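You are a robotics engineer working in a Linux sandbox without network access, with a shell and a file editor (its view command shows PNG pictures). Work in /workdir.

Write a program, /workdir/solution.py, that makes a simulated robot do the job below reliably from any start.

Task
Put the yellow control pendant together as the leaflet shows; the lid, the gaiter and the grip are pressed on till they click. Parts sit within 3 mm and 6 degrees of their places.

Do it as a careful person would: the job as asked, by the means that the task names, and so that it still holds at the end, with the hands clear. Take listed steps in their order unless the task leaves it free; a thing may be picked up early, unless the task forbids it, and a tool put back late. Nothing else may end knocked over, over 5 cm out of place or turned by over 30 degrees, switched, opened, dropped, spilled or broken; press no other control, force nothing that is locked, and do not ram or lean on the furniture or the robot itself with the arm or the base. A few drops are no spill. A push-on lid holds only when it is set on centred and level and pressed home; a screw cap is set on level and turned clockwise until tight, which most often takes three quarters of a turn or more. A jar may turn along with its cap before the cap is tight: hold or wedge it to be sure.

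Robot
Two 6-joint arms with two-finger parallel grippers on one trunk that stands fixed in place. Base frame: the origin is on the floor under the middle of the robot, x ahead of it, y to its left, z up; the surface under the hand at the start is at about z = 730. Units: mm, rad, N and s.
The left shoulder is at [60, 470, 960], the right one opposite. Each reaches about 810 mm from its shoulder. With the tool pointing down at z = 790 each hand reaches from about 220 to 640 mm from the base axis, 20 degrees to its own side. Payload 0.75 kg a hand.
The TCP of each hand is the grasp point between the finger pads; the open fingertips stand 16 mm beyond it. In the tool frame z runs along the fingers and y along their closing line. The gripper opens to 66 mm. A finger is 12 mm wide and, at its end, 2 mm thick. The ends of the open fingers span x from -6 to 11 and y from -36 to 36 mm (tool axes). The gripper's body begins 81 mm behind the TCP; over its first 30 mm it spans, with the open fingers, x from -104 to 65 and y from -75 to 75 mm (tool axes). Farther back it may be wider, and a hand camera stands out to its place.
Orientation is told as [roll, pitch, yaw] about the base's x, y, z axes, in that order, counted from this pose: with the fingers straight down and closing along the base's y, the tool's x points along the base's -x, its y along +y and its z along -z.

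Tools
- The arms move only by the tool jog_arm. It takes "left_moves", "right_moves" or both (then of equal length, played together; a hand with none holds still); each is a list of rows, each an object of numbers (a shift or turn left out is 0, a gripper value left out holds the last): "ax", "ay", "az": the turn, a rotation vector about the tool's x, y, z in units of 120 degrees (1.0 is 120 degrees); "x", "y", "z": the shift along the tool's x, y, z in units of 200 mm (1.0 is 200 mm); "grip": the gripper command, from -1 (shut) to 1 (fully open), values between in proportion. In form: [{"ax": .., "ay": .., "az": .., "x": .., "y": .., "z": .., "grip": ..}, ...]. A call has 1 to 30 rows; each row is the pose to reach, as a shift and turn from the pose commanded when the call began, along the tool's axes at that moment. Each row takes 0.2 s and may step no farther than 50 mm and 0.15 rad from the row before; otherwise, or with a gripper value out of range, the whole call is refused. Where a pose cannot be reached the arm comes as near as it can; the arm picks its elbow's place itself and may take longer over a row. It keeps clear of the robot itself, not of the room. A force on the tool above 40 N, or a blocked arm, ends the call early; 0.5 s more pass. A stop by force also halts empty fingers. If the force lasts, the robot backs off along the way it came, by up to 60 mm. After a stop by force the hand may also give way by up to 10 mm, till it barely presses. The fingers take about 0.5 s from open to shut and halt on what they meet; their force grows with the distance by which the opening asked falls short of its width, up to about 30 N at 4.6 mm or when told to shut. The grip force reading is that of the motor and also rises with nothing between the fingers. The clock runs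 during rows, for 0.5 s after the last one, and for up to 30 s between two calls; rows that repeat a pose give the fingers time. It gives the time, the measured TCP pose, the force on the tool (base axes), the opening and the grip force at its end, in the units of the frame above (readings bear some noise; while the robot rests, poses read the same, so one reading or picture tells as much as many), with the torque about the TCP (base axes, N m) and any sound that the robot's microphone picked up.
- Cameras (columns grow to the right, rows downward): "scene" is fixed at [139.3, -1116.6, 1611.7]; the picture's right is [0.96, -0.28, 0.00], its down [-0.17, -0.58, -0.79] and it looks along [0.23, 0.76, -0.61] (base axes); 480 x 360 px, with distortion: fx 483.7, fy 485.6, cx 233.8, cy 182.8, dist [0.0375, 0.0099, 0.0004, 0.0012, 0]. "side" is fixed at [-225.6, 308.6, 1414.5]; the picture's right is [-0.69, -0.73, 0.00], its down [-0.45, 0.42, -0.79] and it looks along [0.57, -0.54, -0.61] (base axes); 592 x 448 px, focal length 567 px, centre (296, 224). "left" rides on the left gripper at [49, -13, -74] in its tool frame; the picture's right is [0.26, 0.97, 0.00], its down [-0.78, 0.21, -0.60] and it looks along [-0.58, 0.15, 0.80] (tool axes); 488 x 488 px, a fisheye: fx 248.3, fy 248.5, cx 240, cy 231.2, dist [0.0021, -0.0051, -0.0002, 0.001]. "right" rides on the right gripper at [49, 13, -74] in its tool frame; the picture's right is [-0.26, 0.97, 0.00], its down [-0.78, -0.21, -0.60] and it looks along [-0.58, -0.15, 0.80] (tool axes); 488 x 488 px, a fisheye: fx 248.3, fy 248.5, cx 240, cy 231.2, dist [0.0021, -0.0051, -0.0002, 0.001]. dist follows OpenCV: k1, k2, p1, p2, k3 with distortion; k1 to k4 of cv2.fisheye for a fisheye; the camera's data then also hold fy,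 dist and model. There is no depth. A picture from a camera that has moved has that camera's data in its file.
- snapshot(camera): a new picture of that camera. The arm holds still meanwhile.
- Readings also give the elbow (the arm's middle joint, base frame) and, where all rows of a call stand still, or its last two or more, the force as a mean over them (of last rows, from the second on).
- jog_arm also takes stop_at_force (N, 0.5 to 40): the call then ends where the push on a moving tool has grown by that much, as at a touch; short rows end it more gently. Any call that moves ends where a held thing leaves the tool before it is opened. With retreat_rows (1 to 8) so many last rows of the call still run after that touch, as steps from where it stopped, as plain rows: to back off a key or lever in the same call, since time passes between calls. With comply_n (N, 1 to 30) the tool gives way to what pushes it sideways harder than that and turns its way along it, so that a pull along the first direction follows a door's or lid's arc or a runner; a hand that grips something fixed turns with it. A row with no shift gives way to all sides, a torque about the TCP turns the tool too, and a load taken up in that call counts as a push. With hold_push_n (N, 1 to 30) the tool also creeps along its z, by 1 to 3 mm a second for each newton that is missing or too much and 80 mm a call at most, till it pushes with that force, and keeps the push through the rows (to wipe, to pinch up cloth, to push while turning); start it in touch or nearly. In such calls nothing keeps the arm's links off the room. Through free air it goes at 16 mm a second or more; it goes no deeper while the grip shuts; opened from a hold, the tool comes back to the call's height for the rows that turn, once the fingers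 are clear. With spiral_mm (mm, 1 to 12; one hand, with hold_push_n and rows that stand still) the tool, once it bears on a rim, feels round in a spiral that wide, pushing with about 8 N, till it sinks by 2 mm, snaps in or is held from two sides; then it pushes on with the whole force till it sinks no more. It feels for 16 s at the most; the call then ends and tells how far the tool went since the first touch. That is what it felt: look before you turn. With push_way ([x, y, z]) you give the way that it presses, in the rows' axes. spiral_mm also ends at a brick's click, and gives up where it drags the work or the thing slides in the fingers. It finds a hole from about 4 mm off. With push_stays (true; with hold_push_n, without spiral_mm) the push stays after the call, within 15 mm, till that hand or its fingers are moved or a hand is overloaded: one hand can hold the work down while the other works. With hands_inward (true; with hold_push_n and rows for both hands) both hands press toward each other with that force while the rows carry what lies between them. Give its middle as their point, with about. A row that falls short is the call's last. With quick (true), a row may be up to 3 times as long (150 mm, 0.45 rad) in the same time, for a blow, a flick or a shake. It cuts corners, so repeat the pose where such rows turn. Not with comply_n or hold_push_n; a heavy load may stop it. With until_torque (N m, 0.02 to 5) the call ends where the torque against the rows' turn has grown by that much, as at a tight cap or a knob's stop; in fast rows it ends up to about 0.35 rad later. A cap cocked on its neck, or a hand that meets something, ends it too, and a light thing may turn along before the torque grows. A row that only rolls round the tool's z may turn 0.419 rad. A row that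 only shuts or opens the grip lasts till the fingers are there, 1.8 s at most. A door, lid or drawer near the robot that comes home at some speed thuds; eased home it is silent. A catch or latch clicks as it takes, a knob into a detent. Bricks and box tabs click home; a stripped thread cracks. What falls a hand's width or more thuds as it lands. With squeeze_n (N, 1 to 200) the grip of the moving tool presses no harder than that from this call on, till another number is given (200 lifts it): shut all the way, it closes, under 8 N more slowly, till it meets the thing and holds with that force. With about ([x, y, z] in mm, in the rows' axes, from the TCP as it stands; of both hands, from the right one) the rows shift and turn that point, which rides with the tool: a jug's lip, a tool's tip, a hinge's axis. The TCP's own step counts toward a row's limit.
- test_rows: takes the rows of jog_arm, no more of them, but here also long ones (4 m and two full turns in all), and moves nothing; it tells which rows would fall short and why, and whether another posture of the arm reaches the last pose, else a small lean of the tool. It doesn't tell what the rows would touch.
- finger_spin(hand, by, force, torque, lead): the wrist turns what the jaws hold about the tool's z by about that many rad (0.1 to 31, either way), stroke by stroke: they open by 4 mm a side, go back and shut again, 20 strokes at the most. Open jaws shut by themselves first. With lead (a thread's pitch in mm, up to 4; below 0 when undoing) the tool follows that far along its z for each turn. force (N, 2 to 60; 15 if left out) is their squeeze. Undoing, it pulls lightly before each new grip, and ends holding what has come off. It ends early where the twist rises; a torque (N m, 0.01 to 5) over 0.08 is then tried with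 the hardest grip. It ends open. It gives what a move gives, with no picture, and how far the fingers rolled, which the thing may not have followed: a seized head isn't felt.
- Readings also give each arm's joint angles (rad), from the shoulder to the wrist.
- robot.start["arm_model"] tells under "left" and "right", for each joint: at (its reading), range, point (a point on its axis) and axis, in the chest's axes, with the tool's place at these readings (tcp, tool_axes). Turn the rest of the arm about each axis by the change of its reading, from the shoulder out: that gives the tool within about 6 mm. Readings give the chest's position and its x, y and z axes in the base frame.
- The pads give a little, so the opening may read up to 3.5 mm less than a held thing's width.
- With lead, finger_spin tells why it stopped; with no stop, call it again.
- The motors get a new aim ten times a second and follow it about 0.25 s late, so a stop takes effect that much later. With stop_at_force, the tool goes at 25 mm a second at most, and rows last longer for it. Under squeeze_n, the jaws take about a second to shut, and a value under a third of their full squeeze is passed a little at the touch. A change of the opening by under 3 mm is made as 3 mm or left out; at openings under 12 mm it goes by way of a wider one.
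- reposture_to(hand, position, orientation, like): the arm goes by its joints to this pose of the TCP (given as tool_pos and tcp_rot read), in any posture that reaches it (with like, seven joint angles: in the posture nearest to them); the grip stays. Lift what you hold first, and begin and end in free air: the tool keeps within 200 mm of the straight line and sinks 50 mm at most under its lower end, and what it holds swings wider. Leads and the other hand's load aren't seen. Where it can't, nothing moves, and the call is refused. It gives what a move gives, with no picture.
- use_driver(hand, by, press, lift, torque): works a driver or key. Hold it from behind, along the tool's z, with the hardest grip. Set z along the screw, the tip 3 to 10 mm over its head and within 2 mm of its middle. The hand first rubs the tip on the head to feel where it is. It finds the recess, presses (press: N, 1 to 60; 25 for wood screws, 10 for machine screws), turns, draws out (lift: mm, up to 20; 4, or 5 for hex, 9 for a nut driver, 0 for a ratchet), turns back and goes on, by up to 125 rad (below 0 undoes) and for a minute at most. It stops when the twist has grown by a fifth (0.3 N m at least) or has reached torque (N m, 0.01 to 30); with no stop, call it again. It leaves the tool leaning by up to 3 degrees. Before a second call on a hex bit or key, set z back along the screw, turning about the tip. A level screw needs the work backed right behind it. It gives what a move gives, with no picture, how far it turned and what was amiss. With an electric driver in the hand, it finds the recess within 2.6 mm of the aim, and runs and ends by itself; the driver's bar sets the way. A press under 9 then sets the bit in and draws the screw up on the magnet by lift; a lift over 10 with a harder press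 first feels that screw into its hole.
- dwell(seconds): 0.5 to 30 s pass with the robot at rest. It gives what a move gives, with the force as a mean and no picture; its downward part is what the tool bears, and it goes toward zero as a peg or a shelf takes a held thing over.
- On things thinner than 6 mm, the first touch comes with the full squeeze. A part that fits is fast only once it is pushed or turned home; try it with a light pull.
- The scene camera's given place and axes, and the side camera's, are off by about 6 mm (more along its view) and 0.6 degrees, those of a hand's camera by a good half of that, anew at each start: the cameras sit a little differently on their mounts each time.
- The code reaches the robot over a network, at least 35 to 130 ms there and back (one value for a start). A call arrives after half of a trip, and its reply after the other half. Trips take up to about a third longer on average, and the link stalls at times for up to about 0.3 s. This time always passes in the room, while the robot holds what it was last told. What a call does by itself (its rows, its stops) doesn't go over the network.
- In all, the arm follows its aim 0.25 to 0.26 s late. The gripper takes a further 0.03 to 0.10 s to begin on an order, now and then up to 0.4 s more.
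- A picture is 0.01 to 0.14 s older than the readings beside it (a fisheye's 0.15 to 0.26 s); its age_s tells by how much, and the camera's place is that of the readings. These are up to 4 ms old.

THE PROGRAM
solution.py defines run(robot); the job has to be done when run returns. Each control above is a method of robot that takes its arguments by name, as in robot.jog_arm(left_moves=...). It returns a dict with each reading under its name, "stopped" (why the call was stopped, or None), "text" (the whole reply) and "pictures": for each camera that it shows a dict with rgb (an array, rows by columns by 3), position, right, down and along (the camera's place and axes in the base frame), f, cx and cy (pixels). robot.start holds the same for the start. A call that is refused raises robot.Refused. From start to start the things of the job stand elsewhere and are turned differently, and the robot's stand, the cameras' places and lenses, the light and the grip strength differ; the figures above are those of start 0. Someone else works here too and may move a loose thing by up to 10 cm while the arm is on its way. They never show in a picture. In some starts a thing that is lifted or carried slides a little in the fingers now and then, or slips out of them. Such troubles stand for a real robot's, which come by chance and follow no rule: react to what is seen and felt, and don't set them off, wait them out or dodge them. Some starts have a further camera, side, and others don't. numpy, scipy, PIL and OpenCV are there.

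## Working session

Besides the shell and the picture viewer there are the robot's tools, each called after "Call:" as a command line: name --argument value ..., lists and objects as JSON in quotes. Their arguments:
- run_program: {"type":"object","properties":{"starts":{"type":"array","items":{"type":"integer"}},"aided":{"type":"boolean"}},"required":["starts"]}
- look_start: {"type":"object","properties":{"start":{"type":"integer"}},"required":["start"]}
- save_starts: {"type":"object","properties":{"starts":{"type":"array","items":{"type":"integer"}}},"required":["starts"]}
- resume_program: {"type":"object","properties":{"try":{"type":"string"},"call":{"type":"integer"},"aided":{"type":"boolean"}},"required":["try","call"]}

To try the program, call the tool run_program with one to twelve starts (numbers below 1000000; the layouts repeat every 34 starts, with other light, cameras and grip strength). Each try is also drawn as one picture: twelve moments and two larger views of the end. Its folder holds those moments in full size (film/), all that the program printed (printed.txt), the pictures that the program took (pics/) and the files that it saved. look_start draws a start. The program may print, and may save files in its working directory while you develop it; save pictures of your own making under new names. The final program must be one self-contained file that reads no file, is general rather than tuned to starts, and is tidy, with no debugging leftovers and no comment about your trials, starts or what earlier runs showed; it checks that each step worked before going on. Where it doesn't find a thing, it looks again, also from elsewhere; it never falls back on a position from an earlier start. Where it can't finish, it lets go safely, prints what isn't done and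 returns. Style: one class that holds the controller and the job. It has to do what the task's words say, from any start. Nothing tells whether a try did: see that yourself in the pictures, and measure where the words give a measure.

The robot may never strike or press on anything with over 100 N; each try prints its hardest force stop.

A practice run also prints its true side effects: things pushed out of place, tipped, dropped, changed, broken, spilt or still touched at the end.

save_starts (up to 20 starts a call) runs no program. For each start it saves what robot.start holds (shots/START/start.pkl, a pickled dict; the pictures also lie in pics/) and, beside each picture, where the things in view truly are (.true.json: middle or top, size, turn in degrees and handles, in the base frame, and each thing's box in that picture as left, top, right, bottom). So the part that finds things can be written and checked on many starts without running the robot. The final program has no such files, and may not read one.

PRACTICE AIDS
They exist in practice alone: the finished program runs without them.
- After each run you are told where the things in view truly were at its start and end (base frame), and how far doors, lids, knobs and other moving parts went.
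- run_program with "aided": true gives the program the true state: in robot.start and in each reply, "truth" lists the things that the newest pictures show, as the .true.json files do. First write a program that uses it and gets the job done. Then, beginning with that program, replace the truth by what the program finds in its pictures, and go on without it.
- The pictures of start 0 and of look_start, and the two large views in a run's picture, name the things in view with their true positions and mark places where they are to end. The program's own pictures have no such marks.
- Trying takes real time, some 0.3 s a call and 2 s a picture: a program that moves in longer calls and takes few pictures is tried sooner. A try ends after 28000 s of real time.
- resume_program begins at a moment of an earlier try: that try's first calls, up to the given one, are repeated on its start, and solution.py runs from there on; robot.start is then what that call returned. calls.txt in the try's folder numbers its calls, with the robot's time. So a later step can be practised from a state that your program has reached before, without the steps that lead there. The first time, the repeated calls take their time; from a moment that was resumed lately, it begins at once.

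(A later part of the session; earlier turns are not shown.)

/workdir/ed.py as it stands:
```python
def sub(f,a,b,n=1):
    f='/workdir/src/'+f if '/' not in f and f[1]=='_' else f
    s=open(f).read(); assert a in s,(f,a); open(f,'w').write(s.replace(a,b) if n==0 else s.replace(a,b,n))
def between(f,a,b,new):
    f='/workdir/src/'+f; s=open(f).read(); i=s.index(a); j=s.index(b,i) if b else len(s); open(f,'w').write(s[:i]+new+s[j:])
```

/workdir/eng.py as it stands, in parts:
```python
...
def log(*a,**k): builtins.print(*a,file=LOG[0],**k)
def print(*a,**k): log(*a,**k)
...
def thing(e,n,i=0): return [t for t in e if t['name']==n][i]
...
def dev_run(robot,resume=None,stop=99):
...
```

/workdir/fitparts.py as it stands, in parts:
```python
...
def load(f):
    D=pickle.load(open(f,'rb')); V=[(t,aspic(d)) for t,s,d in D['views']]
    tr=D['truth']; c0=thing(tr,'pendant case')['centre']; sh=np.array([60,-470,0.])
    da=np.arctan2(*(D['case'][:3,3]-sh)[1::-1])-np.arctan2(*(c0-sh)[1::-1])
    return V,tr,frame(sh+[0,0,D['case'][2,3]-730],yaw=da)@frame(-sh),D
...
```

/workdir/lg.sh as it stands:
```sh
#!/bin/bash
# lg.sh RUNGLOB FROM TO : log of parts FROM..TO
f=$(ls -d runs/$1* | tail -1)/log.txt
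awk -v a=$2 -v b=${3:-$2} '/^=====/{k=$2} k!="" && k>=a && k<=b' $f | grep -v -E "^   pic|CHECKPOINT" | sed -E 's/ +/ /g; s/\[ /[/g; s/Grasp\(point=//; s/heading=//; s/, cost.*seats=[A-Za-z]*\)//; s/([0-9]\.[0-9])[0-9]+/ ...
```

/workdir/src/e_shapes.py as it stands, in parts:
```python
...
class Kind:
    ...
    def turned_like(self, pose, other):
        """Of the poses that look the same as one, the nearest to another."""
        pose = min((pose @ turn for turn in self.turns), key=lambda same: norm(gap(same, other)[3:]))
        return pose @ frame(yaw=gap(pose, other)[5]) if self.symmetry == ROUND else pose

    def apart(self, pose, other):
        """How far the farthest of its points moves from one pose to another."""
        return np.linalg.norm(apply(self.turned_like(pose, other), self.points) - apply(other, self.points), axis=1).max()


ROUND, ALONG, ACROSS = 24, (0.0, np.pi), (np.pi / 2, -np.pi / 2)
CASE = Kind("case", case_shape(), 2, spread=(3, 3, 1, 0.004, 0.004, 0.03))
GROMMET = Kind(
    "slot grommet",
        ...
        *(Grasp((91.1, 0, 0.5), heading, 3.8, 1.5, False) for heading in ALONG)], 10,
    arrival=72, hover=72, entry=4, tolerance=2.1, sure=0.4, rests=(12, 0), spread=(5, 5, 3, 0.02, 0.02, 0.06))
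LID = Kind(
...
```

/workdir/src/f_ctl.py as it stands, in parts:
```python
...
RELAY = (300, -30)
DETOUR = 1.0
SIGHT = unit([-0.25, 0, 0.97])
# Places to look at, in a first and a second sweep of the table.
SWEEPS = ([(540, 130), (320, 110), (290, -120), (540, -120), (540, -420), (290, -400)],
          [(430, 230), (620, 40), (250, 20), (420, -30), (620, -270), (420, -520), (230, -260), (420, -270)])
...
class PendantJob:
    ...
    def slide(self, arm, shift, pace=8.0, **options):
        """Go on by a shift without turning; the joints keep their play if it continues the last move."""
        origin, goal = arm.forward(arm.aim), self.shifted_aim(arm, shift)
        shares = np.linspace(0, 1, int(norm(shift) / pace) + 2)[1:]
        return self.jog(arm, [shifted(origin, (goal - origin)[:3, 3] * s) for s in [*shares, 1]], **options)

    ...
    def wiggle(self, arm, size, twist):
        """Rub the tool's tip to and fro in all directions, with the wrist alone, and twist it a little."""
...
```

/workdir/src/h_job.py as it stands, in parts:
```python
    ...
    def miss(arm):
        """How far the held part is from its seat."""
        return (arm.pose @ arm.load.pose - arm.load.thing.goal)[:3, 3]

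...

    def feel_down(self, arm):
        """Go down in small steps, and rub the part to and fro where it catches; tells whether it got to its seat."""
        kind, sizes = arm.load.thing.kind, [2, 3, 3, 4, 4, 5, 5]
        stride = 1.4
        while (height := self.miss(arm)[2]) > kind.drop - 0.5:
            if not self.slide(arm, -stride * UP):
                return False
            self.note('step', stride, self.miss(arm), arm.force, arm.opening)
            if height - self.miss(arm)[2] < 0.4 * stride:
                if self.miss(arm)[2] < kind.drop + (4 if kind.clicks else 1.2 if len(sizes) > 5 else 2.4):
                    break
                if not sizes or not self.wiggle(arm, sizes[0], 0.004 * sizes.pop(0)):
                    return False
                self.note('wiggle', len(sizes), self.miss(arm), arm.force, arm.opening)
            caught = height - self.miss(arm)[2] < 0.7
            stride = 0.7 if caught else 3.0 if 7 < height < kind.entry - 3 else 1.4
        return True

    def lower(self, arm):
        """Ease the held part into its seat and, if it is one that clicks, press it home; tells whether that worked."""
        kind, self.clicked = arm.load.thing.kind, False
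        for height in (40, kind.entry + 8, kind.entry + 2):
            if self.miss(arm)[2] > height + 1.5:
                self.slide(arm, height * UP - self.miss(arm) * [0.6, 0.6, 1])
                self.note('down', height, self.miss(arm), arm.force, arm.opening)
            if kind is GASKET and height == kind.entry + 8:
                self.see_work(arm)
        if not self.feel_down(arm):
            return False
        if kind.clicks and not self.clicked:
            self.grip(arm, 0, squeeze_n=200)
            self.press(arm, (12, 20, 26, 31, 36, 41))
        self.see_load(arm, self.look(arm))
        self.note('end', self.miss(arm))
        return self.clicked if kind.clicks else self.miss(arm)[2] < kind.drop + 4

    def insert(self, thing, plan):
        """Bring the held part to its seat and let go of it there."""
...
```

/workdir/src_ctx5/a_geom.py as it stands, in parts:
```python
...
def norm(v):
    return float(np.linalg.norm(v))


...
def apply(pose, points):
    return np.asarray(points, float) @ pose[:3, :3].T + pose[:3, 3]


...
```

```bash
cd /workdir && cp -r src src_ctx6 && for r in runs/02[2-9]* runs/030*; do echo -n "$r: "; grep -h -E "\] down " $r/log.txt | python -c "
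import sys,re
v=[]
for l in sys.stdin:
    a=re.findall(r'\[([^\]]*)\]',l)
    v.append(a[2].split()[2])
print(' '.join(v))"; done; ./lg.sh 030 9 10 | head -70
```

```text
runs/022_start22: 
runs/022_start3: 
runs/023_start22: 0.3 2.1 2.1 6.3 1.6 6. 0.6 1.2 0.6 2.9 0.5 1.5 1. 0.6 1.9 2.4 -0.9 5.4 0.3 0.9 2.3 5.7 10.6
runs/024_start22: 
runs/025_start22: 
runs/026_start22: 
runs/027_start103: 0.3 7. 12.9 1.8 0.7 1.2 1.6 3.8 0.9 3.5 2.4 2.9 0.9 5. 1.7 6.5 -0.3 1.3 0.7 5. 5. 11.8 11.6 1.7 6.5 14.2 -0.1 0.3 5.3 1.2 0.9 3. 2.2 5.5 1.3 0.5 0.2 3.9 0.6 2.9 8.2 1.1
runs/027_start105: 0.4 0.9 1.5 5.9 1.7 2.1 1.3 1. 0.8 1.9 1.4 1.5 1.8 0.6 0.6 1.5 0.2 0.2 0.7 6.5 9.2 18.6 20.2
runs/027_start106: 1.1 1.3 2.2 6.8 0.7 5.8 2.4 4.4 1.1 5.2 2. 1.4 0.9 5.6 1.1 1.2 0.7 0.9 0.4 6.6 -0.1 2.5 2.5
runs/027_start107: 0.4 4.5 0.6 3.9 0.9 9.3 2.7 5.4 1.3 4.7 1.4 0.3 1.1 2.5 1. 0.6 2.1 14. 3.1 4.2 7.6 15.1 0.6 6.1 11.1
runs/027_start108: 1.1 1.1 1.1 6.1 0.7 9.3 0.3 2.4 0.7 6.6 2.7 8.2 0.7 2.1 1. 1.7 6.9 18.8 6.3 13.8 0.3 10.6 -0.5 1.5 7.6 14.9 17.5
runs/027_start109: 1.9 7.6 1.6 1.9 1. 5.4 -1.8 -2.9 0.8 2.9 2.1 3.8 0.8 2.2 0.7 0.3 0.3 5.5 0.5 4.4 -0.1 0.6 4.2
runs/028_start22: 
runs/029_start105: 0.1 1.6 3. 1.1 0. 2.2 12.1 13.6
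runs/030_start105: 1. 1. 1.1 -0.5 0.8 0. 1.1 0.8 1.6 1.4 0.5
===== 9 collar cpu 18
[773.9] PLAN collar right -0.3 (0, 0, 2), 0, width=50.5 0 None
[773.9] travel right [274.5 -210.7 779.9] 1 30.0
[781.3] locate collar 0.8 0.8 [1.3 -2.0 0.1 -0.2 -0.1 -33.6 ]
[789.9] at grasp [-0.3 0.0 -0.1] [-2.2 -2.5 3.7]
[792.6] closed 50.2 14.2 [0.2 0.7 0.2] [-0.6 -1.8 1.8]
[794.0] load 0.6 [-0.7 0.3 1.0 -3.5 0.4 2.8] 50.2
[794.0] travel right [401.7 -98.0 861.0] 2 30.0
[799.0] load 0.6 [0.2 -0.1 -0.3 36.1 2.4 -1.2] 50.2
[799.0] locate case 0.7 0.7 [-0.0 0.0 -0.5 -5.1 -1.4 -1.4]
[807.4] load 0.6 [-0.0 -0.2 -0.2 -6.4 3.1 0.4] 50.2
[807.4] locate case 0.7 0.7 [0.1 -0.1 0.9 10.9 2.0 1.2]
[815.0] lined up [0.1 0.4 25.8] [-8.5 2.2 3.8]
[816.1] down 13 [-0.2 0.3 12.5] [0.4 1.8 1.6] 50.2
[817.1] down 7 [0.0 0.5 6.6] [-0.3 -1.4 1.4] 50.2
[818.1] step 1.4 [0.1 0.5 4.4] [0.8 -0.7 0.2] 50.2
[819.1] step 1.4 [0.0 0.4 4.2] [0.1 0.1 0.2] 50.2
[825.2] wiggle 6 [-1.0 -0.9 1.3] [0.8 -0.4 1.6] 50.2
[826.2] step 1.4 [-1.1 -0.5 1.2] [-0.6 0.1 0.7] 50.2
[832.4] wiggle 5 [-0.9 -0.5 0.0] [-1.5 -1.3 0.5] 50.2
[833.4] step 1.4 [-1.0 -0.7 -0.4] [-0.8 -0.5 0.8] 50.2
[833.4] load 0.5 [0.1 0.3 1.2 -41.1 1.6 -1.0] 50.2
[833.4] end [-0.8 -1.1 0.7]
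[838.1] locate case 0.6 0.6 [0.0 0.1 -0.4 -9.2 -1.6 0.0]
[838.1] SEAT collar 0.8 [-1.2 -0.0 -0.0 1.6 -1.1 0. ] TRUE [-1.5 0.6 1.3] yaw -1 tilt 0 at [403.0, -100.0, 791.0]
===== 10 grip cpu 23
[838.1] PLAN grip right -0.3 (0, 0, 7.5), 0, width=25 0 None
[838.1] travel right [453.6 -362.2 797.5] 1 26.8
[849.2] locate grip 0.9 0.9 [0.1 -2.4 0.1 0.1 0.1 87.7]
[855.4] at grasp [0.4 -1.0 0.1] [-0.2 0. 1.1]
[857.0] closed 21.9 17.3 [0.8 -1.5 -0.0] [0.2 -0.5 1.8]
[858.4] load 0.9 [-0.3 0.1 0.3 -3.3 -6.3 2.9] 21.9
[858.4] travel right [407.9 -99.4 869.8] 2 30.0
[862.8] load 0.8 [-0.1 0.2 0.1 7.4 -1.8 1.4] 21.9
[862.8] locate case 0.7 0.7 [-0.6 -0.3 -0.4 1.2 -9.4 3.6]
 WIDTH 463 right 21.9 -> 23.5 21.6 t 865.2
[870.9] load 0.9 [0.2 0.7 0.4 36.7 3.3 -2.6] 23.7
[870.9] locate case 0.6 0.6 [0.2 -0.0 0.2 -0.8 -4.0 -0.2]
[879.1] lined up [-0.0 0.3 18.7] [1.0 -5.9 -1.1]
[880.1] down 17 [0.0 0.1 17.9] [0.1 -0.4 0.5] 23.7
[881.1] step 1.4 [0.0 0.1 15.4] [0. 0.8 1.2] 23.7
[882.1] step 1.4 [-0.2 0.1 13.9 ] [0. 0.8 1.4] 23.7
[883.0] step 1.4 [-0.0 0.0 12.9] [-0.3 0.8 0.6] 23.7
[884.0] step 1.4 [-0.3 0.3 11.7 ] [-0.1 0.5 0.5] 23.7
[885.0] step 1.4 [0.0 0.2 9.4] [1.2 -0.2 0.6] 23.7
[886.0] step 3 [0.0 0.2 7.7 ] [0.4 1.2 1.1] 23.7
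[886.9] step 3 [0.2 0.5 3.9] [0.3 0.1 1. ] 23.7
[887.9] step 3 [0.1 0.3 0.2] [0.8 1.6 1.4] 23.7
[888.9] step 1.4 [0.1 0.5 -0.5] [0.2 0.5 2.1] 23.7
[891.6] press 12 [0.2 -0.0 -0.8] [-0.8 -1.9 2.2] [2.9 0.9 14.1] 23.7
 SOUND 483 heard: snap
[893.2] press 20 [0.4 -0.1 -1.8] [-0.8 -0.0 1.3] [2.7 2. 19.1] 23.7
[894.6] eased [0.4 -0.1 -1.8] [1.1 1. 0.5]
[894.6] load 0.9 [-0.0 0.3 0.5 36.7 3.8 0.8] 23.7
[894.6] end [0.2 0.4 -1.9]
[899.0] locate case 0.7 0.7 [-0.2 -0.2 -0.2 -0.0 -1.6 1.6]
[899.0] SEAT grip 0.9 [0.9 -0.6 -0.0 -12.3 16.8 -0.0] TRUE [-0.5 -0.3 0.5] yaw 0 tilt 0 at [404.0, -99.0, 832.0]
The pendant is put together.
[899.0] travel right [330. -330. 950.] 1 30.0
```

```bash
cd /workdir && cat > /tmp/e.py <<'EOF'
import sys; sys.path.insert(0,'/workdir')
from ed import *
between('h_job.py','    def feel_down(self, arm):','    def lower(self, arm):','''    def feel_down(self, arm):
        """Go down in small steps, and rub the part to and fro where it catches; tells whether it got to its seat."""
        kind, sizes = arm.load.thing.kind, [2, 3, 3, 4, 4, 5, 5]
        for _ in range(70):
            height = self.miss(arm)[2]
            if height < kind.drop - 0.5:
                return True
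            stride = 0.8 if arm.force[2] > BEARING else 3.0 if 7 < height < kind.entry - 3 else 1.4
            if not self.slide(arm, -stride * UP):
                break
            self.note('step', stride, self.miss(arm), arm.force, arm.opening)
            if height - self.miss(arm)[2] < 0.4 * stride and arm.force[2] > BEARING:
                if self.miss(arm)[2] < kind.drop + (4 if kind.clicks else 1.2 if len(sizes) > 5 else 2.4):
                    return True
                if not sizes or not self.wiggle(arm, sizes[0], 0.004 * sizes.pop(0)):
                    break
                self.note('wiggle', len(sizes), self.miss(arm), arm.force, arm.opening)
        return False

''')
sub('f_ctl.py','DETOUR = 1.0\n','DETOUR = 1.0\n# An upward force above this tells that the hand bears on something.\nBEARING = 3.2\n')
between('e_shapes.py','    def apart(self, pose, other):','\n\nROUND, ALONG','''    def apart(self, pose, seat):
        """How far the farthest of its points lies beside or above its place in a seat."""
        misses = apply(self.turned_like(pose, seat), self.points) - apply(seat, self.points)
        return np.linalg.norm(np.maximum(misses, [-np.inf, -np.inf, 0]), axis=1).max()
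''')
sub('e_shapes.py','tolerance=2.1','tolerance=2.4')
EOF
python /tmp/e.py && cat > solution.py <<'EOF'
import sys; sys.path.insert(0,'/workdir')
from eng import *
def run(robot): dev_run(robot)
EOF
cp solution.py dev_solution.py; python -c "import eng"
```

```text
(no output)
```

Call:
run_program --starts '[106,107,108,109,110,111]' --aided true

```text
start 106: the program ran to its end; ended at 1656 s after 826 calls; force stops 5, the hardest at 42 N; side effects: none; picture: runs/031_start106/film.png
truly, at the start (base frame, mm): pendant case middle [449.0, -123.0, 754.0], turned 113.0 degrees; slot grommet middle [247.0, -260.0, 739.0], turned 48.0 degrees; damper ring middle [306.0, -55.0, 736.0], turned 170.0 degrees; slot grommet middle [409.0, -381.0, 739.0], turned 22.0 degrees; damper ring middle [508.0, -398.0, 736.0], turned -25.0 degrees; joystick board middle [476.0, 271.0, 773.0], turned -96.0 degrees; rubber keypad middle [397.0, -326.0, 744.0], turned -170.0 degrees; lid gasket middle [508.0, 151.0, 744.0], turned -115.0 degrees; clamp collar middle [333.0, -407.0, 734.0], turned -61.0 degrees; pendant lid middle [267.0, 94.0, 738.0], turned -94.0 degrees; stick gaiter middle [530.0, -313.0, 747.0], turned 83.0 degrees; stick grip middle [310.0, -98.0, 743.0], turned 42.0 degrees; wooden board rest middle [473.0, 167.0, 736.0], turned -115.0 degrees; pendant leaflet middle [689.0, -213.0, 863.0], turned -86.0 degrees
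truly, at the end (base frame, mm): pendant case middle [449.0, -123.0, 754.0], turned 113.0 degrees; slot grommet middle [413.0, -41.0, 765.0], turned -67.0 degrees; damper ring middle [424.0, -66.0, 752.0], turned 95.0 degrees; slot grommet middle [484.0, -206.0, 765.0], turned 113.0 degrees; damper ring middle [473.0, -180.0, 752.0], turned 77.0 degrees; joystick board middle [449.0, -123.0, 795.0], turned 113.0 degrees; rubber keypad middle [459.0, -145.0, 774.0], turned -67.0 degrees; lid gasket middle [437.0, -128.0, 777.0], turned -70.0 degrees; clamp collar middle [333.0, -407.0, 734.0], turned -61.0 degrees; pendant lid middle [328.0, 13.0, 738.0], turned -166.0 degrees; stick gaiter middle [530.0, -313.0, 747.0], turned 83.0 degrees; stick grip middle [310.0, -98.0, 743.0], turned 42.0 degrees; wooden board rest middle [474.0, 168.0, 736.0], turned -115.0 degrees; pendant leaflet middle [689.0, -213.0, 863.0], turned -86.0 degrees
[944.1] the lid does not go into its seat
[1096.6] the lid does not go into its seat
[1196.3] the lid has slid too far in the fingers
[1299.6] the lid has slid too far in the fingers
[1503.5] the lid has slid too far in the fingers
[1630.7] the lid has slid too far in the fingers
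Stopped: the lid does not go into its seat, the lid has slid too far in the fingers. Not fitted: lid cpu 74

start 107: the program ran to its end; ended at 799 s after 430 calls; force stops 0; side effects: none; picture: runs/031_start107/film.png
truly, at the start (base frame, mm): pendant case middle [425.0, -109.0, 754.0], turned -84.0 degrees; slot grommet middle [248.0, -89.0, 739.0], turned -80.0 degrees; damper ring middle [530.0, -33.0, 736.0], turned 19.0 degrees; slot grommet middle [535.0, -402.0, 739.0], turned 159.0 degrees; damper ring middle [458.0, -337.0, 736.0], turned 106.0 degrees; joystick board middle [418.0, 246.0, 775.0], turned -110.0 degrees; rubber keypad middle [484.0, -285.0, 744.0], turned 82.0 degrees; lid gasket middle [491.0, 156.0, 744.0], turned -95.0 degrees; clamp collar middle [287.0, -282.0, 734.0], turned -159.0 degrees; pendant lid middle [272.0, 114.0, 738.0], turned -101.0 degrees; stick gaiter middle [281.0, -378.0, 747.0], turned 31.0 degrees; stick grip middle [360.0, -328.0, 743.0], turned -24.0 degrees; wooden board rest middle [453.0, 159.0, 736.0], turned -95.0 degrees; pendant leaflet middle [674.0, -130.0, 863.0], turned -87.0 degrees
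truly, at the end (base frame, mm): pendant case middle [424.0, -109.0, 754.0], turned -84.0 degrees; slot grommet middle [415.0, -20.0, 765.0], turned 96.0 degrees; damper ring middle [431.0, -171.0, 752.0], turned -41.0 degrees; slot grommet middle [434.0, -199.0, 765.0], turned 96.0 degrees; damper ring middle [418.0, -47.0, 752.0], turned 16.0 degrees; joystick board middle [424.0, -109.0, 795.0], turned -84.0 degrees; rubber keypad middle [422.0, -84.0, 776.0], turned -87.0 degrees; lid gasket middle [491.0, 156.0, 744.0], turned -95.0 degrees; clamp collar middle [287.0, -282.0, 734.0], turned -159.0 degrees; pendant lid middle [272.0, 114.0, 738.0], turned -101.0 degrees; stick gaiter middle [281.0, -378.0, 747.0], turned 31.0 degrees; stick grip middle [360.0, -328.0, 743.0], turned -24.0 degrees; wooden board rest middle [453.0, 159.0, 736.0], turned -95.0 degrees; pendant leaflet middle [674.0, -130.0, 863.0], turned -87.0 degrees
[118.7] the slot grommet slipped out of the fingers
[469.0] the joystick board has slid too far in the fingers
[591.0] the keypad lies askew
[628.4] the keypad has slid too far in the fingers
[635.4] the right arm fell short
[705.6] the keypad lies askew
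[726.8] the fingers got no good hold of the keypad
[792.4] the keypad is out of reach
[792.4] the keypad is out of reach
[792.4] the keypad is out of reach
[792.4] t cpu 64

start 108: the program ran to its end; ended at 535 s after 310 calls; force stops 0; side effects: none; picture: runs/031_start108/film.png
truly, at the start (base frame, mm): pendant case middle [431.0, -195.0, 754.0], turned 85.0 degrees; slot grommet middle [250.0, -368.0, 739.0], turned 121.0 degrees; damper ring middle [400.0, -361.0, 736.0], turned -55.0 degrees; slot grommet middle [222.0, -207.0, 739.0], turned 16.0 degrees; damper ring middle [265.0, -162.0, 736.0], turned 91.0 degrees; joystick board middle [357.0, 89.0, 779.0], turned -103.0 degrees; rubber keypad middle [461.0, -394.0, 744.0], turned 45.0 degrees; lid gasket middle [438.0, 70.0, 744.0], turned -103.0 degrees; clamp collar middle [203.0, -116.0, 734.0], turned 163.0 degrees; pendant lid middle [273.0, 95.0, 738.0], turned 91.0 degrees; stick gaiter middle [324.0, -142.0, 747.0], turned 133.0 degrees; stick grip middle [237.0, -318.0, 743.0], turned -26.0 degrees; wooden board rest middle [401.0, 79.0, 736.0], turned -103.0 degrees; pendant leaflet middle [660.0, -205.0, 863.0], turned -76.0 degrees
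truly, at the end (base frame, mm): pendant case middle [431.0, -195.0, 754.0], turned 85.0 degrees; slot grommet middle [423.0, -285.0, 765.0], turned 83.0 degrees; damper ring middle [426.0, -140.0, 753.0], turned -81.0 degrees; slot grommet middle [439.0, -105.0, 765.0], turned -95.0 degrees; damper ring middle [426.0, -256.0, 752.0], turned 118.0 degrees; joystick board middle [357.0, 89.0, 779.0], turned -103.0 degrees; rubber keypad middle [461.0, -394.0, 744.0], turned 45.0 degrees; lid gasket middle [438.0, 70.0, 744.0], turned -103.0 degrees; clamp collar middle [203.0, -116.0, 734.0], turned 163.0 degrees; pendant lid middle [273.0, 95.0, 738.0], turned 91.0 degrees; stick gaiter middle [324.0, -142.0, 747.0], turned 133.0 degrees; stick grip middle [237.0, -318.0, 743.0], turned -26.0 degrees; wooden board rest middle [401.0, 79.0, 736.0], turned -103.0 degrees; pendant leaflet middle [660.0, -205.0, 863.0], turned -76.0 degrees
truly, parts that move: stapler arm turns from 0 (shut) to 9 (open) degrees: -0 at the start, -0 to -0 on the way, -0 at the end
[218.6] the slot grommet slipped out of the fingers
[424.9] the damper ring is not seen in its seat
[477.2] the damper ring was not found
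[530.7] the damper ring was not found
Stopped: the damper ring is not seen in its seat, the damper ring was not found. Not fitted: damper  cpu 38

start 109: the program ran to its end; ended at 1136 s after 588 calls; force stops 0; side effects: none; picture: runs/031_start109/film.png
truly, at the start (base frame, mm): pendant case middle [429.0, -76.0, 754.0], turned -4.0 degrees; slot grommet middle [350.0, -382.0, 739.0], turned -72.0 degrees; damper ring middle [449.0, -186.0, 736.0], turned 13.0 degrees; slot grommet middle [407.0, -417.0, 739.0], turned -112.0 degrees; damper ring middle [558.0, -213.0, 736.0], turned 148.0 degrees; joystick board middle [420.0, 123.0, 779.0], turned -97.0 degrees; rubber keypad middle [296.0, -266.0, 744.0], turned 75.0 degrees; lid gasket middle [503.0, 113.0, 744.0], turned -97.0 degrees; clamp collar middle [472.0, -402.0, 734.0], turned -170.0 degrees; pendant lid middle [309.0, 120.0, 738.0], turned -83.0 degrees; stick gaiter middle [511.0, -289.0, 747.0], turned 4.0 degrees; stick grip middle [501.0, -169.0, 743.0], turned -29.0 degrees; wooden board rest middle [465.0, 118.0, 736.0], turned -97.0 degrees
truly, at the end (base frame, mm): pendant case middle [429.0, -76.0, 754.0], turned -4.0 degrees; slot grommet middle [339.0, -70.0, 765.0], turned -4.0 degrees; damper ring middle [368.0, -71.0, 752.0], turned -143.0 degrees; slot grommet middle [519.0, -82.0, 765.0], turned 175.0 degrees; damper ring middle [491.0, -80.0, 752.0], turned -132.0 degrees; joystick board middle [429.0, -76.0, 795.0], turned -4.0 degrees; rubber keypad middle [404.0, -73.0, 774.0], turned -4.0 degrees; lid gasket middle [429.0, -76.0, 776.0], turned -4.0 degrees; clamp collar middle [465.0, -78.0, 791.0], turned 108.0 degrees; pendant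 lid middle [429.0, -76.0, 779.0], turned -4.0 degrees; stick gaiter middle [464.0, -79.0, 800.0], turned -121.0 degrees; stick grip middle [464.0, -78.0, 832.0], turned -172.0 degrees; wooden board rest middle [465.0, 118.0, 736.0], turned -97.0 degrees
The pendant is put together. cpu 92

start 110: the program ran to its end; ended at 895 s after 529 calls; force stops 0; side effects: none; picture: runs/031_start110/film.png
truly, at the start (base frame, mm): pendant case middle [482.0, -182.0, 754.0], turned -91.0 degrees; slot grommet middle [578.0, -265.0, 739.0], turned -47.0 degrees; damper ring middle [335.0, -304.0, 736.0], turned 8.0 degrees; slot grommet middle [286.0, -390.0, 739.0], turned -132.0 degrees; damper ring middle [601.0, -417.0, 736.0], turned 58.0 degrees; joystick board middle [475.0, 192.0, 775.0], turned -102.0 degrees; rubber keypad middle [379.0, -386.0, 744.0], turned -90.0 degrees; lid gasket middle [566.0, 107.0, 744.0], turned -89.0 degrees; clamp collar middle [309.0, -68.0, 734.0], turned -158.0 degrees; pendant lid middle [373.0, 94.0, 738.0], turned -95.0 degrees; stick gaiter middle [318.0, -199.0, 747.0], turned 102.0 degrees; stick grip middle [275.0, 26.0, 743.0], turned 114.0 degrees; wooden board rest middle [528.0, 107.0, 736.0], turned -89.0 degrees
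truly, at the end (base frame, mm): pendant case middle [482.0, -182.0, 754.0], turned -91.0 degrees; slot grommet middle [484.0, -91.0, 765.0], turned -91.0 degrees; damper ring middle [481.0, -243.0, 752.0], turned -39.0 degrees; slot grommet middle [481.0, -272.0, 765.0], turned 89.0 degrees; damper ring middle [483.0, -119.0, 752.0], turned 74.0 degrees; joystick board middle [482.0, -181.0, 795.0], turned -91.0 degrees; rubber keypad middle [483.0, -156.0, 774.0], turned 90.0 degrees; lid gasket middle [482.0, -181.0, 776.0], turned 89.0 degrees; clamp collar middle [481.0, -217.0, 791.0], turned 89.0 degrees; pendant lid middle [482.0, -182.0, 779.0], turned -91.0 degrees; stick gaiter middle [482.0, -217.0, 800.0], turned 110.0 degrees; stick grip middle [482.0, -216.0, 832.0], turned 14.0 degrees; wooden board rest middle [527.0, 107.0, 736.0], turned -89.0 degrees
[327.4] the joystick board slipped out of the fingers
The pendant is put together. cpu 73

start 111: the program ran to its end; ended at 928 s after 524 calls; force stops 0; side effects: none; picture: runs/031_start111/film.png
truly, at the start (base frame, mm): pendant case middle [420.0, -120.0, 754.0], turned -93.0 degrees; slot grommet middle [305.0, -92.0, 739.0], turned 56.0 degrees; damper ring middle [305.0, -226.0, 736.0], turned -5.0 degrees; slot grommet middle [420.0, -288.0, 739.0], turned 146.0 degrees; damper ring middle [532.0, -398.0, 736.0], turned -166.0 degrees; joystick board middle [400.0, 126.0, 779.0], turned -76.0 degrees; rubber keypad middle [412.0, -348.0, 744.0], turned -92.0 degrees; lid gasket middle [508.0, 139.0, 744.0], turned -88.0 degrees; clamp collar middle [256.0, -299.0, 734.0], turned 2.0 degrees; pendant lid middle [269.0, 81.0, 738.0], turned -102.0 degrees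; stick gaiter middle [506.0, -297.0, 747.0], turned -117.0 degrees; stick grip middle [279.0, -152.0, 743.0], turned 17.0 degrees; wooden board rest middle [470.0, 138.0, 736.0], turned -88.0 degrees; pendant leaflet middle [672.0, -84.0, 863.0], turned -89.0 degrees
truly, at the end (base frame, mm): pendant case middle [420.0, -120.0, 754.0], turned -93.0 degrees; slot grommet middle [424.0, -30.0, 765.0], turned -93.0 degrees; slot grommet middle [416.0, -210.0, 765.0], turned -93.0 degrees; damper ring middle [423.0, -57.0, 752.0], turned -55.0 degrees; joystick board middle [420.0, -120.0, 795.0], turned -93.0 degrees; rubber keypad middle [421.0, -95.0, 774.0], turned 87.0 degrees; lid gasket middle [420.0, -119.0, 776.0], turned 87.0 degrees; clamp collar middle [418.0, -155.0, 791.0], turned -59.0 degrees; pendant lid middle [420.0, -120.0, 779.0], turned -93.0 degrees; stick gaiter middle [418.0, -155.0, 800.0], turned -75.0 degrees; stick grip middle [419.0, -155.0, 832.0], turned -71.0 degrees; wooden board rest middle [470.0, 138.0, 736.0], turned -88.0 degrees; pendant leaflet middle [672.0, -84.0, 863.0], turned -89.0 degrees
The pendant is put together. cpu 65
```

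```bash
cd /workdir && ./lg.sh 031_start106 6 6 | head -90
```

```text
===== 6 gasket cpu 35
[553.7] PLAN gasket left 1.5 (0, 0, 0.5), 1.5, width=54 0 [351.9 23.9]
[553.7] travel right [330. -330. 950.] 1 30.0
[561.1] travel left [506.0 155.1 783.2] 1 30.0
[565.4] locate gasket 0.9 0.9 [-0.7 -1.8 0.6 4.9 5.0 -1.6]
[578.6] at grasp [0.5 -0.4 0.7] [-2.7 2.3 0.2]
[579.6] at grasp [0.3 -0.2 -1.8] [-4.2 2. 0.5]
[583.8] closed 26.0 8.1 [1.3 0.2 -1.9] [-2.6 1.7 0.9]
[585.3] load 0.9 [0.9 -0.0 -0.7 10.3 -1.2 -0.5] 26.0
[585.3] travel left [352.6 25.7 769.7] 3 30.0
[588.3] load 0.9 [0.5 0.0 -0.2 10.6 0.2 0.0] 26.0
[595.6] aside [-0.9 0.3 -0.4] [-2.9 4. 3.7]
[598.5] PLAN gasket right 0.6 (0, 0, 0.5), 1.5, width=54 10.0 None
[598.5] travel left [330. 300. 950.] 1 30.0
[604.2] travel right [351.0 24.2 774.6] 1 30.0
 MOVED lid gasket [354.0, 22.0, 760.0] -121.0 1 -> [353.0, 24.0, 732.0] -120.0 0
[608.6] locate gasket 0.9 0.9 [-1.2 -2.1 0.7 1.6 6.5 2.5]
[619.6] at grasp [-0.7 -1.6 -0.7] [-3.5 -5.7 4.1]
[624.9] closed 26.0 7.5 [-0.6 1.1 -0.5 ] [-0.6 -1.5 1.0]
[626.3] load 0.9 [1.6 0.0 -0.2 -3.7 -1.7 -3.5] 26.0
[626.3] travel right [448.8 -123.5 863.9] 2 30.0
[630.1] load 0.9 [0.9 -0.0 -0.0 -2.1 3.9 -1.2] 26.0
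[630.1] locate case 0.6 0.6 [0.1 0.7 -0.8 -1.6 0.7 -1.1]
[650.3] load 0.9 [0.4 0.0 -0. -2.4 1.5 -0.4] 26.0
[650.3] locate case 0.5 0.5 [-0.1 0.0 -0.1 2.7 -0.2 1.7]
[658.5] lined up [0. -0.0 72.4] [-0.5 -2.7 -3. ]
 WIDTH 357 right 26.0 -> 52.2 12.0 t 660.5
[660.5] down 40 [0.2 1.4 38.8 ] [-0.5 -0.2 0.4] 52.2
 WIDTH 358 right 52.2 -> 53.4 11.5 t 662.1
[662.1] down 12 [-0.7 1.7 14.5] [0.8 0. 1. ] 53.4
[662.1] load 0.9 [-0.3 0.1 0.4 2.1 -1.9 0.4] 53.4
[662.1] locate case 0.6 0.6 [0.0 -0.3 0.4 -4.5 -0.3 -1.5 ]
[664.5] down 6 [-1.2 1.1 4.9] [1.6 0.1 2.6] 53.4
[665.5] step 1.4 [-1.2 1. 4.5] [-0.8 -1.1 5.5] 53.4
[671.8] wiggle 6 [-0.4 0.7 2.6 ] [1.7 0.5 4. ] 53.4
[672.8] step 0.8 [-0.3 0.7 2.6 ] [0.8 -0.3 4.6] 53.4
[679.0] wiggle 5 [-0.5 0.9 2.4 ] [1.2 0.1 6.4] 53.4
[680.0] step 0.8 [-0.5 0.9 2.3 ] [-1.7 -1.8 6.2] 53.4
[680.0] load 0.7 [-1.3 -0.3 -0.6 2.5 -9.0 -1.3] 53.4
[680.0] end [0.3 -0.0 1.6]
[685.4] locate case 0.6 0.6 [-0.1 0.3 0.1 0.1 -0.0 -0.2]
[685.4] SEAT gasket 0.9 [0.5 -0.2 0.9 7.4 5.2 5.4] TRUE [1.3 0.5 2.4] yaw 1 tilt 1 at [448.0, -122.0, 778.0]
```

```bash
cd /workdir && ./lg.sh 031_start108 1 3 | head -120
```

```text
===== 1 slot grommet cpu 21
[161.8] PLAN slot grommet right 0.8 (0, 0, 4.5), 1.5, width=24 10.0 [297.1 -30.7]
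[161.8] travel right [222.2 -208.3 789.0] 1 30.0
[171.1] locate slot grommet 0.9 0.9 [-1.2 -0.5 0.4 0.2 -0.0 40.7]
[179.5] at grasp [-0.5 0.5 -0.7] [-0.6 -0.7 1.5]
[181.3] closed 22.8 18.7 [-0.6 1.7 -0.7] [-0.8 -0.9 1.4]
[182.6] load 0.5 [0.6 -0.0 0.3 -0.6 4.2 1.5] 22.8
[182.6] travel right [297.0 -31.2 774.9] 2 30.0
[187.0] load 0.9 [-0.1 -0.0 0.2 0.0 9.9 -0.9] 22.8
[191.6] aside [-0.4 0.6 0.2] [-2. -4.5 3.3]
[194.5] PLAN slot grommet right -0.3 (0, 0, 4.5), 0, width=15 0 None
[194.5] travel right [298.8 -30.1 788.1 ] 1 30.0
 MOVED slot grommet [298.0, -33.0, 765.0] -90.0 0 -> [297.0, -29.0, 739.0] -90.0 0
[199.8] locate slot grommet 0.7 0.7 [-0.9 -0.3 0.1 -0.0 -0.1 0.1]
[210.8] at grasp [1.1 0.4 1.0] [-0.2 -1. 1.2]
[211.7] at grasp [1.0 0.4 0.0] [-1.1 -1.4 0. ]
[213.7] closed 13.5 19.3 [1.0 0.6 -0.8] [-0.7 -1.6 2.0]
[215.1] load 0.9 [0.0 -0.3 -0.1 7.4 3.5 7.7] 13.5
[215.1] travel right [436.1 -106.8 812.0] 2 30.0
 STOP 119 stopped in row 12 (right hand): the held thing left the tool; the commanded pose is now the measured one
 WIDTH 119 right 13.5 -> 0.0 26.1 t 218.6
[218.6] SLIP slot grommet [344.7 -48.1 839.9]
[218.6] TROUBLE the slot grommet slipped out of the fingers TRUE [62.6 148.9 4.2] yaw 5 tilt 1 at [296.0, -30.0, 769.0]
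[218.6] travel right [327.8 -70.1 935.4] 1 30.0
[221.6] find slot grommet 0.8 err [61. 14. -30.] yaw 46 tilt 0/1
[221.6] PLAN slot grommet right -0.2 (0, 0, 4.5), 0, width=15 10.0 None
[221.6] travel right [357.5 -16.3 789.0] 1 30.0
[225.8] locate slot grommet 0.7 0.7 [0.5 0.5 -0.2 -0.0 0.6 -6.1 ]
[234.4] at grasp [0.7 0.3 -1.3] [-1.5 -3.3 0.4]
[236.2] closed 13.5 18.2 [1.1 1.4 -0.9] [-0.8 -1.4 0.4]
[237.6] load 0.9 [0.1 -1.4 -0.1 -5.3 3.3 1.3] 13.5
[237.6] travel right [439.5 -107.4 812.9] 2 30.0
[240.7] load 0.6 [-0.0 -0.1 -0.1 -1.2 0.1 -0.1] 13.5
[240.7] locate case 0.6 0.6 [-0.0 -0.1 -0.8 -2.7 1.7 0.2]
[245.8] load 0.7 [0.0 -0.0 -0.0 -3.2 0.4 1.2] 13.5
[245.8] locate case 0.6 0.6 [0.1 0.1 0.3 -0.2 0.9 -0.3]
[245.8] lined up [-0.1 -0.3 23.4] [1.0 1.6 2.1]
[247.4] down 20 [0.0 0.1 21.0] [0.7 0.6 1.3] 13.5
[248.3] step 1.4 [-0.0 0.1 19.5] [1. -0.1 0.3] 13.5
[249.3] step 1.4 [0.1 0.1 17.9] [0.1 -0.6 1.5] 13.5
[250.3] step 1.4 [0.2 0.2 17.0] [-0.2 0.8 3.8] 13.5
[251.2] step 0.8 [0.2 0.2 17.0] [-0.1 -0.9 4.4] 13.5
[257.4] wiggle 6 [0.2 0.0 13.0] [2.3 0.8 1.2] 13.5
[258.4] step 3 [0.2 0.1 12.8] [0.7 -0.2 0.6] 13.5
[259.4] step 3 [0.0 -0.0 11.0] [1. -0.9 1.3] 13.5
[260.4] step 3 [0.0 -0.2 6.8] [0.6 -0.6 1.4] 13.5
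[261.3] step 1.4 [0.2 -0.0 5.4] [-0.3 0.3 1.4] 13.5
[262.3] step 1.4 [0.0 0.1 3.8] [0.6 -0.6 0.9] 13.5
[263.3] step 1.4 [0.2 0.0 2.5] [0.2 1.2 1.7] 13.5
[264.2] step 1.4 [0.3 -0.1 0.5] [0.2 -0.8 2.2] 13.5
[265.2] step 1.4 [0.3 -0.2 -0.2] [0.3 -0.2 1.5] 13.5
[266.2] step 1.4 [0.2 -0.2 -0.9] [-0.4 -1.4 3.2] 13.5
[266.2] load 0.3 [-0.0 -0.0 0.1 1.6 0.7 3.6] 13.5
[266.2] end [0.2 -0.3 -0.8]
[270.7] locate case 0.6 0.6 [-0.2 0.1 -0.1 0.0 0.1 -0.9]
[270.7] SEAT slot grommet 0.5 [-0.3 0.0 -0.1 1.5 4.6 11.9] TRUE [0.4 -0.1 0.2] yaw 0 tilt 180 at [439.0, -105.0, 765.0]
[270.7] perch 0.5 2.0
[270.7] perch 0.5 4.6
===== 2 damper ring cpu 26
[270.7] PLAN damper ring right -0.3 (0, 0, 3.5), 0, width=16 0 None
[270.7] travel right [266.2 -165.3 782.2] 1 30.0
[275.8] locate damper ring 0.9 0.9 [0.0 -0.2 0.1 -0.4 -0. -24.3]
[284.2] at grasp [0.4 0.5 -0.1] [-0.7 -1.4 1.3]
[286.5] closed 14.8 5.4 [0.4 0.7 -0.3] [-0.8 -1.5 0.7]
[287.9] load 0.7 [-0.3 0.0 0.3 17.7 -4.8 -0.3] 14.8
[287.9] travel right [425.4 -258.6 808.4] 2 30.0
[290.7] load 0.6 [0.3 -0.2 -0.3 11.1 3.8 0.7 ] 14.8
[290.7] locate case 0.8 0.8 [0.7 -0.4 1.0 0.7 -2.9 0.9]
[297.8] load 0.6 [0.0 0.0 -0.1 9.6 -0.0 0.0] 14.8
[297.8] locate case 0.7 0.7 [-0.3 0.0 -0.0 -1.3 0.0 1.2]
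[300.4] lined up [0.2 -0.2 30. ] [-0.6 2.4 -0.4]
[301.3] step 1.4 [0.3 -0.3 29. ] [0.5 0.3 1.1] 14.8
[302.3] step 1.4 [0.3 -0.1 27.9 ] [-0.2 -1. 0.4] 14.8
[303.3] step 1.4 [0.5 -0.1 26.6 ] [0.5 0.3 1.6] 14.8
[304.2] step 1.4 [0.3 -0.1 25.8 ] [0.4 0. 2.2] 14.8
[305.2] step 1.4 [-0.0 -0.1 23.5] [-0.3 -0.5 1.1] 14.8
[306.4] step 1.4 [0.4 -0.0 22.9] [-0.2 -0.1 0. ] 14.8
[307.4] step 3 [0.8 -0.1 22.3] [0.5 -1. 4.3] 14.8
 WIDTH 183 right 14.8 -> 15.5 6.7 t 314.1
[314.1] wiggle 6 [0.6 -0.8 18.3] [2.6 -0.4 0.6] 15.5
[315.1] step 3 [1.1 -0.3 16.9] [0.3 -1.5 1. ] 15.5
[316.0] step 3 [1.4 -0.3 14.0] [0.7 -1.2 1.8] 15.5
[317.0] step 3 [1.5 -0.5 11.9] [0.2 -1.6 2.4] 15.5
[317.0] load 0.4 [-0.0 -0.5 0.1 7.8 -0.3 -0.1] 15.5
[317.0] end [2.0 -0.7 12.0]
 MOVED damper ring [426.0, -256.0, 766.0] 118.0 2 -> [426.0, -256.0, 752.0] 118.0 0
[321.7] locate case 0.8 0.8 [-0.0 0.0 -0.1 1.7 -2.8 0.4]
[321.7] SEAT damper ring 0.7 [0.0 -0.3 0.1 -2.9 -3.8 -0. ] TRUE [0.8 -0.3 0.1] yaw 3 tilt 0 at [426.0, -256.0, 752.0]
===== 3 damper ring cpu 28
[321.7] PLAN damper ring right -0.3 (0, 0, 3.5), 0, width=16 0 None
[321.7] travel right [400.6 -364.7 782.2] 1 30.0
[326.6] locate damper ring 0.9 0.9 [-2.6 -0.0 0.0 -0.3 0.2 3.0]
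 WIDTH 195 right 52.0 -> 31.8 0.1 t 329.5
[335.4] at grasp [0.6 -0.1 -0.1] [-2.2 -1.3 1.3]
[337.8] closed 14.5 5.3 [2.0 0.4 -1.0] [-0.8 -0.7 0.8]
[339.1] load 0.8 [0.0 -0.1 -0.0 -19.1 -0.0 0.1] 14.5
[339.1] travel right [437.8 -134.7 809.0] 2 30.0
[343.5] load 0.7 [-0.1 0.1 0.2 26.0 -0.4 -0.2] 14.5
[343.5] locate case 0.7 0.7 [-1.5 1.0 -1.8 2.1 3.2 0.6]
[348.7] load 0.7 [0.0 0.0 -0.1 3.6 -0.5 0. ] 14.5
[348.7] locate case 0.7 0.7 [1.4 -0.5 1.4 1.2 -1.6 -0.9]
[363.2] lined up [-0.5 0.2 31.2] [-1.4 -0.6 1.3]
[364.1] down 28.5 [-0.3 0.6 28.9] [0.9 0.7 0.9] 14.5
[365.1] step 1.4 [-0.7 0.6 26.5] [-0.3 0.5 1.6] 14.5
[366.1] step 1.4 [-1.0 0.6 24.3] [-0.5 -0.3 1.1] 14.5
[367.0] step 1.4 [-0.7 0.7 23.7] [0. -0.3 4. ] 14.5
[368.0] step 0.8 [-0.7 0.8 23.7] [-0.1 -1.2 4.8] 14.5
 WIDTH 219 right 14.5 -> 14.0 4.1 t 374.2
[374.2] wiggle 6 [-2.0 1.3 22.7] [0.1 -0.9 4.4] 14.0
[375.2] step 0.8 [-2.0 1.3 22.8] [-1.3 -1.6 4.2] 14.0
[381.4] wiggle 5 [-3.1 0.5 20.9] [-0.7 -1.3 4.4] 14.0
[382.4] step 0.8 [-3.0 0.6 20.8] [-1.5 -0.8 5. ] 14.0
[388.6] wiggle 4 [-3.0 0.5 20.5] [-0.7 -0.7 3.4] 14.0
[389.5] step 0.8 [-2.9 0.5 20.5] [-0.5 -0.7 5.6] 14.0
[395.7] wiggle 3 [-3.8 -1.8 18.7 ] [-2.8 -3.6 4.5] 14.2
[396.7] step 0.8 [-3.7 -1.7 18.7 ] [-2.6 -3.1 4.5] 14.0
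[402.8] wiggle 2 [-2.9 1.2 17.2] [-1.9 -0.4 1.7] 14.0
[403.8] step 3 [-2.8 1.2 17.2] [-1.6 -1.4 4.8] 14.0
[410.0] wiggle 1 [-3.7 0.2 14.2] [-0.2 -0.2 -0.7] 14.0
[411.0] step 3 [-3.5 0.5 14.2] [-2.4 -1.7 3.2] 14.0
```

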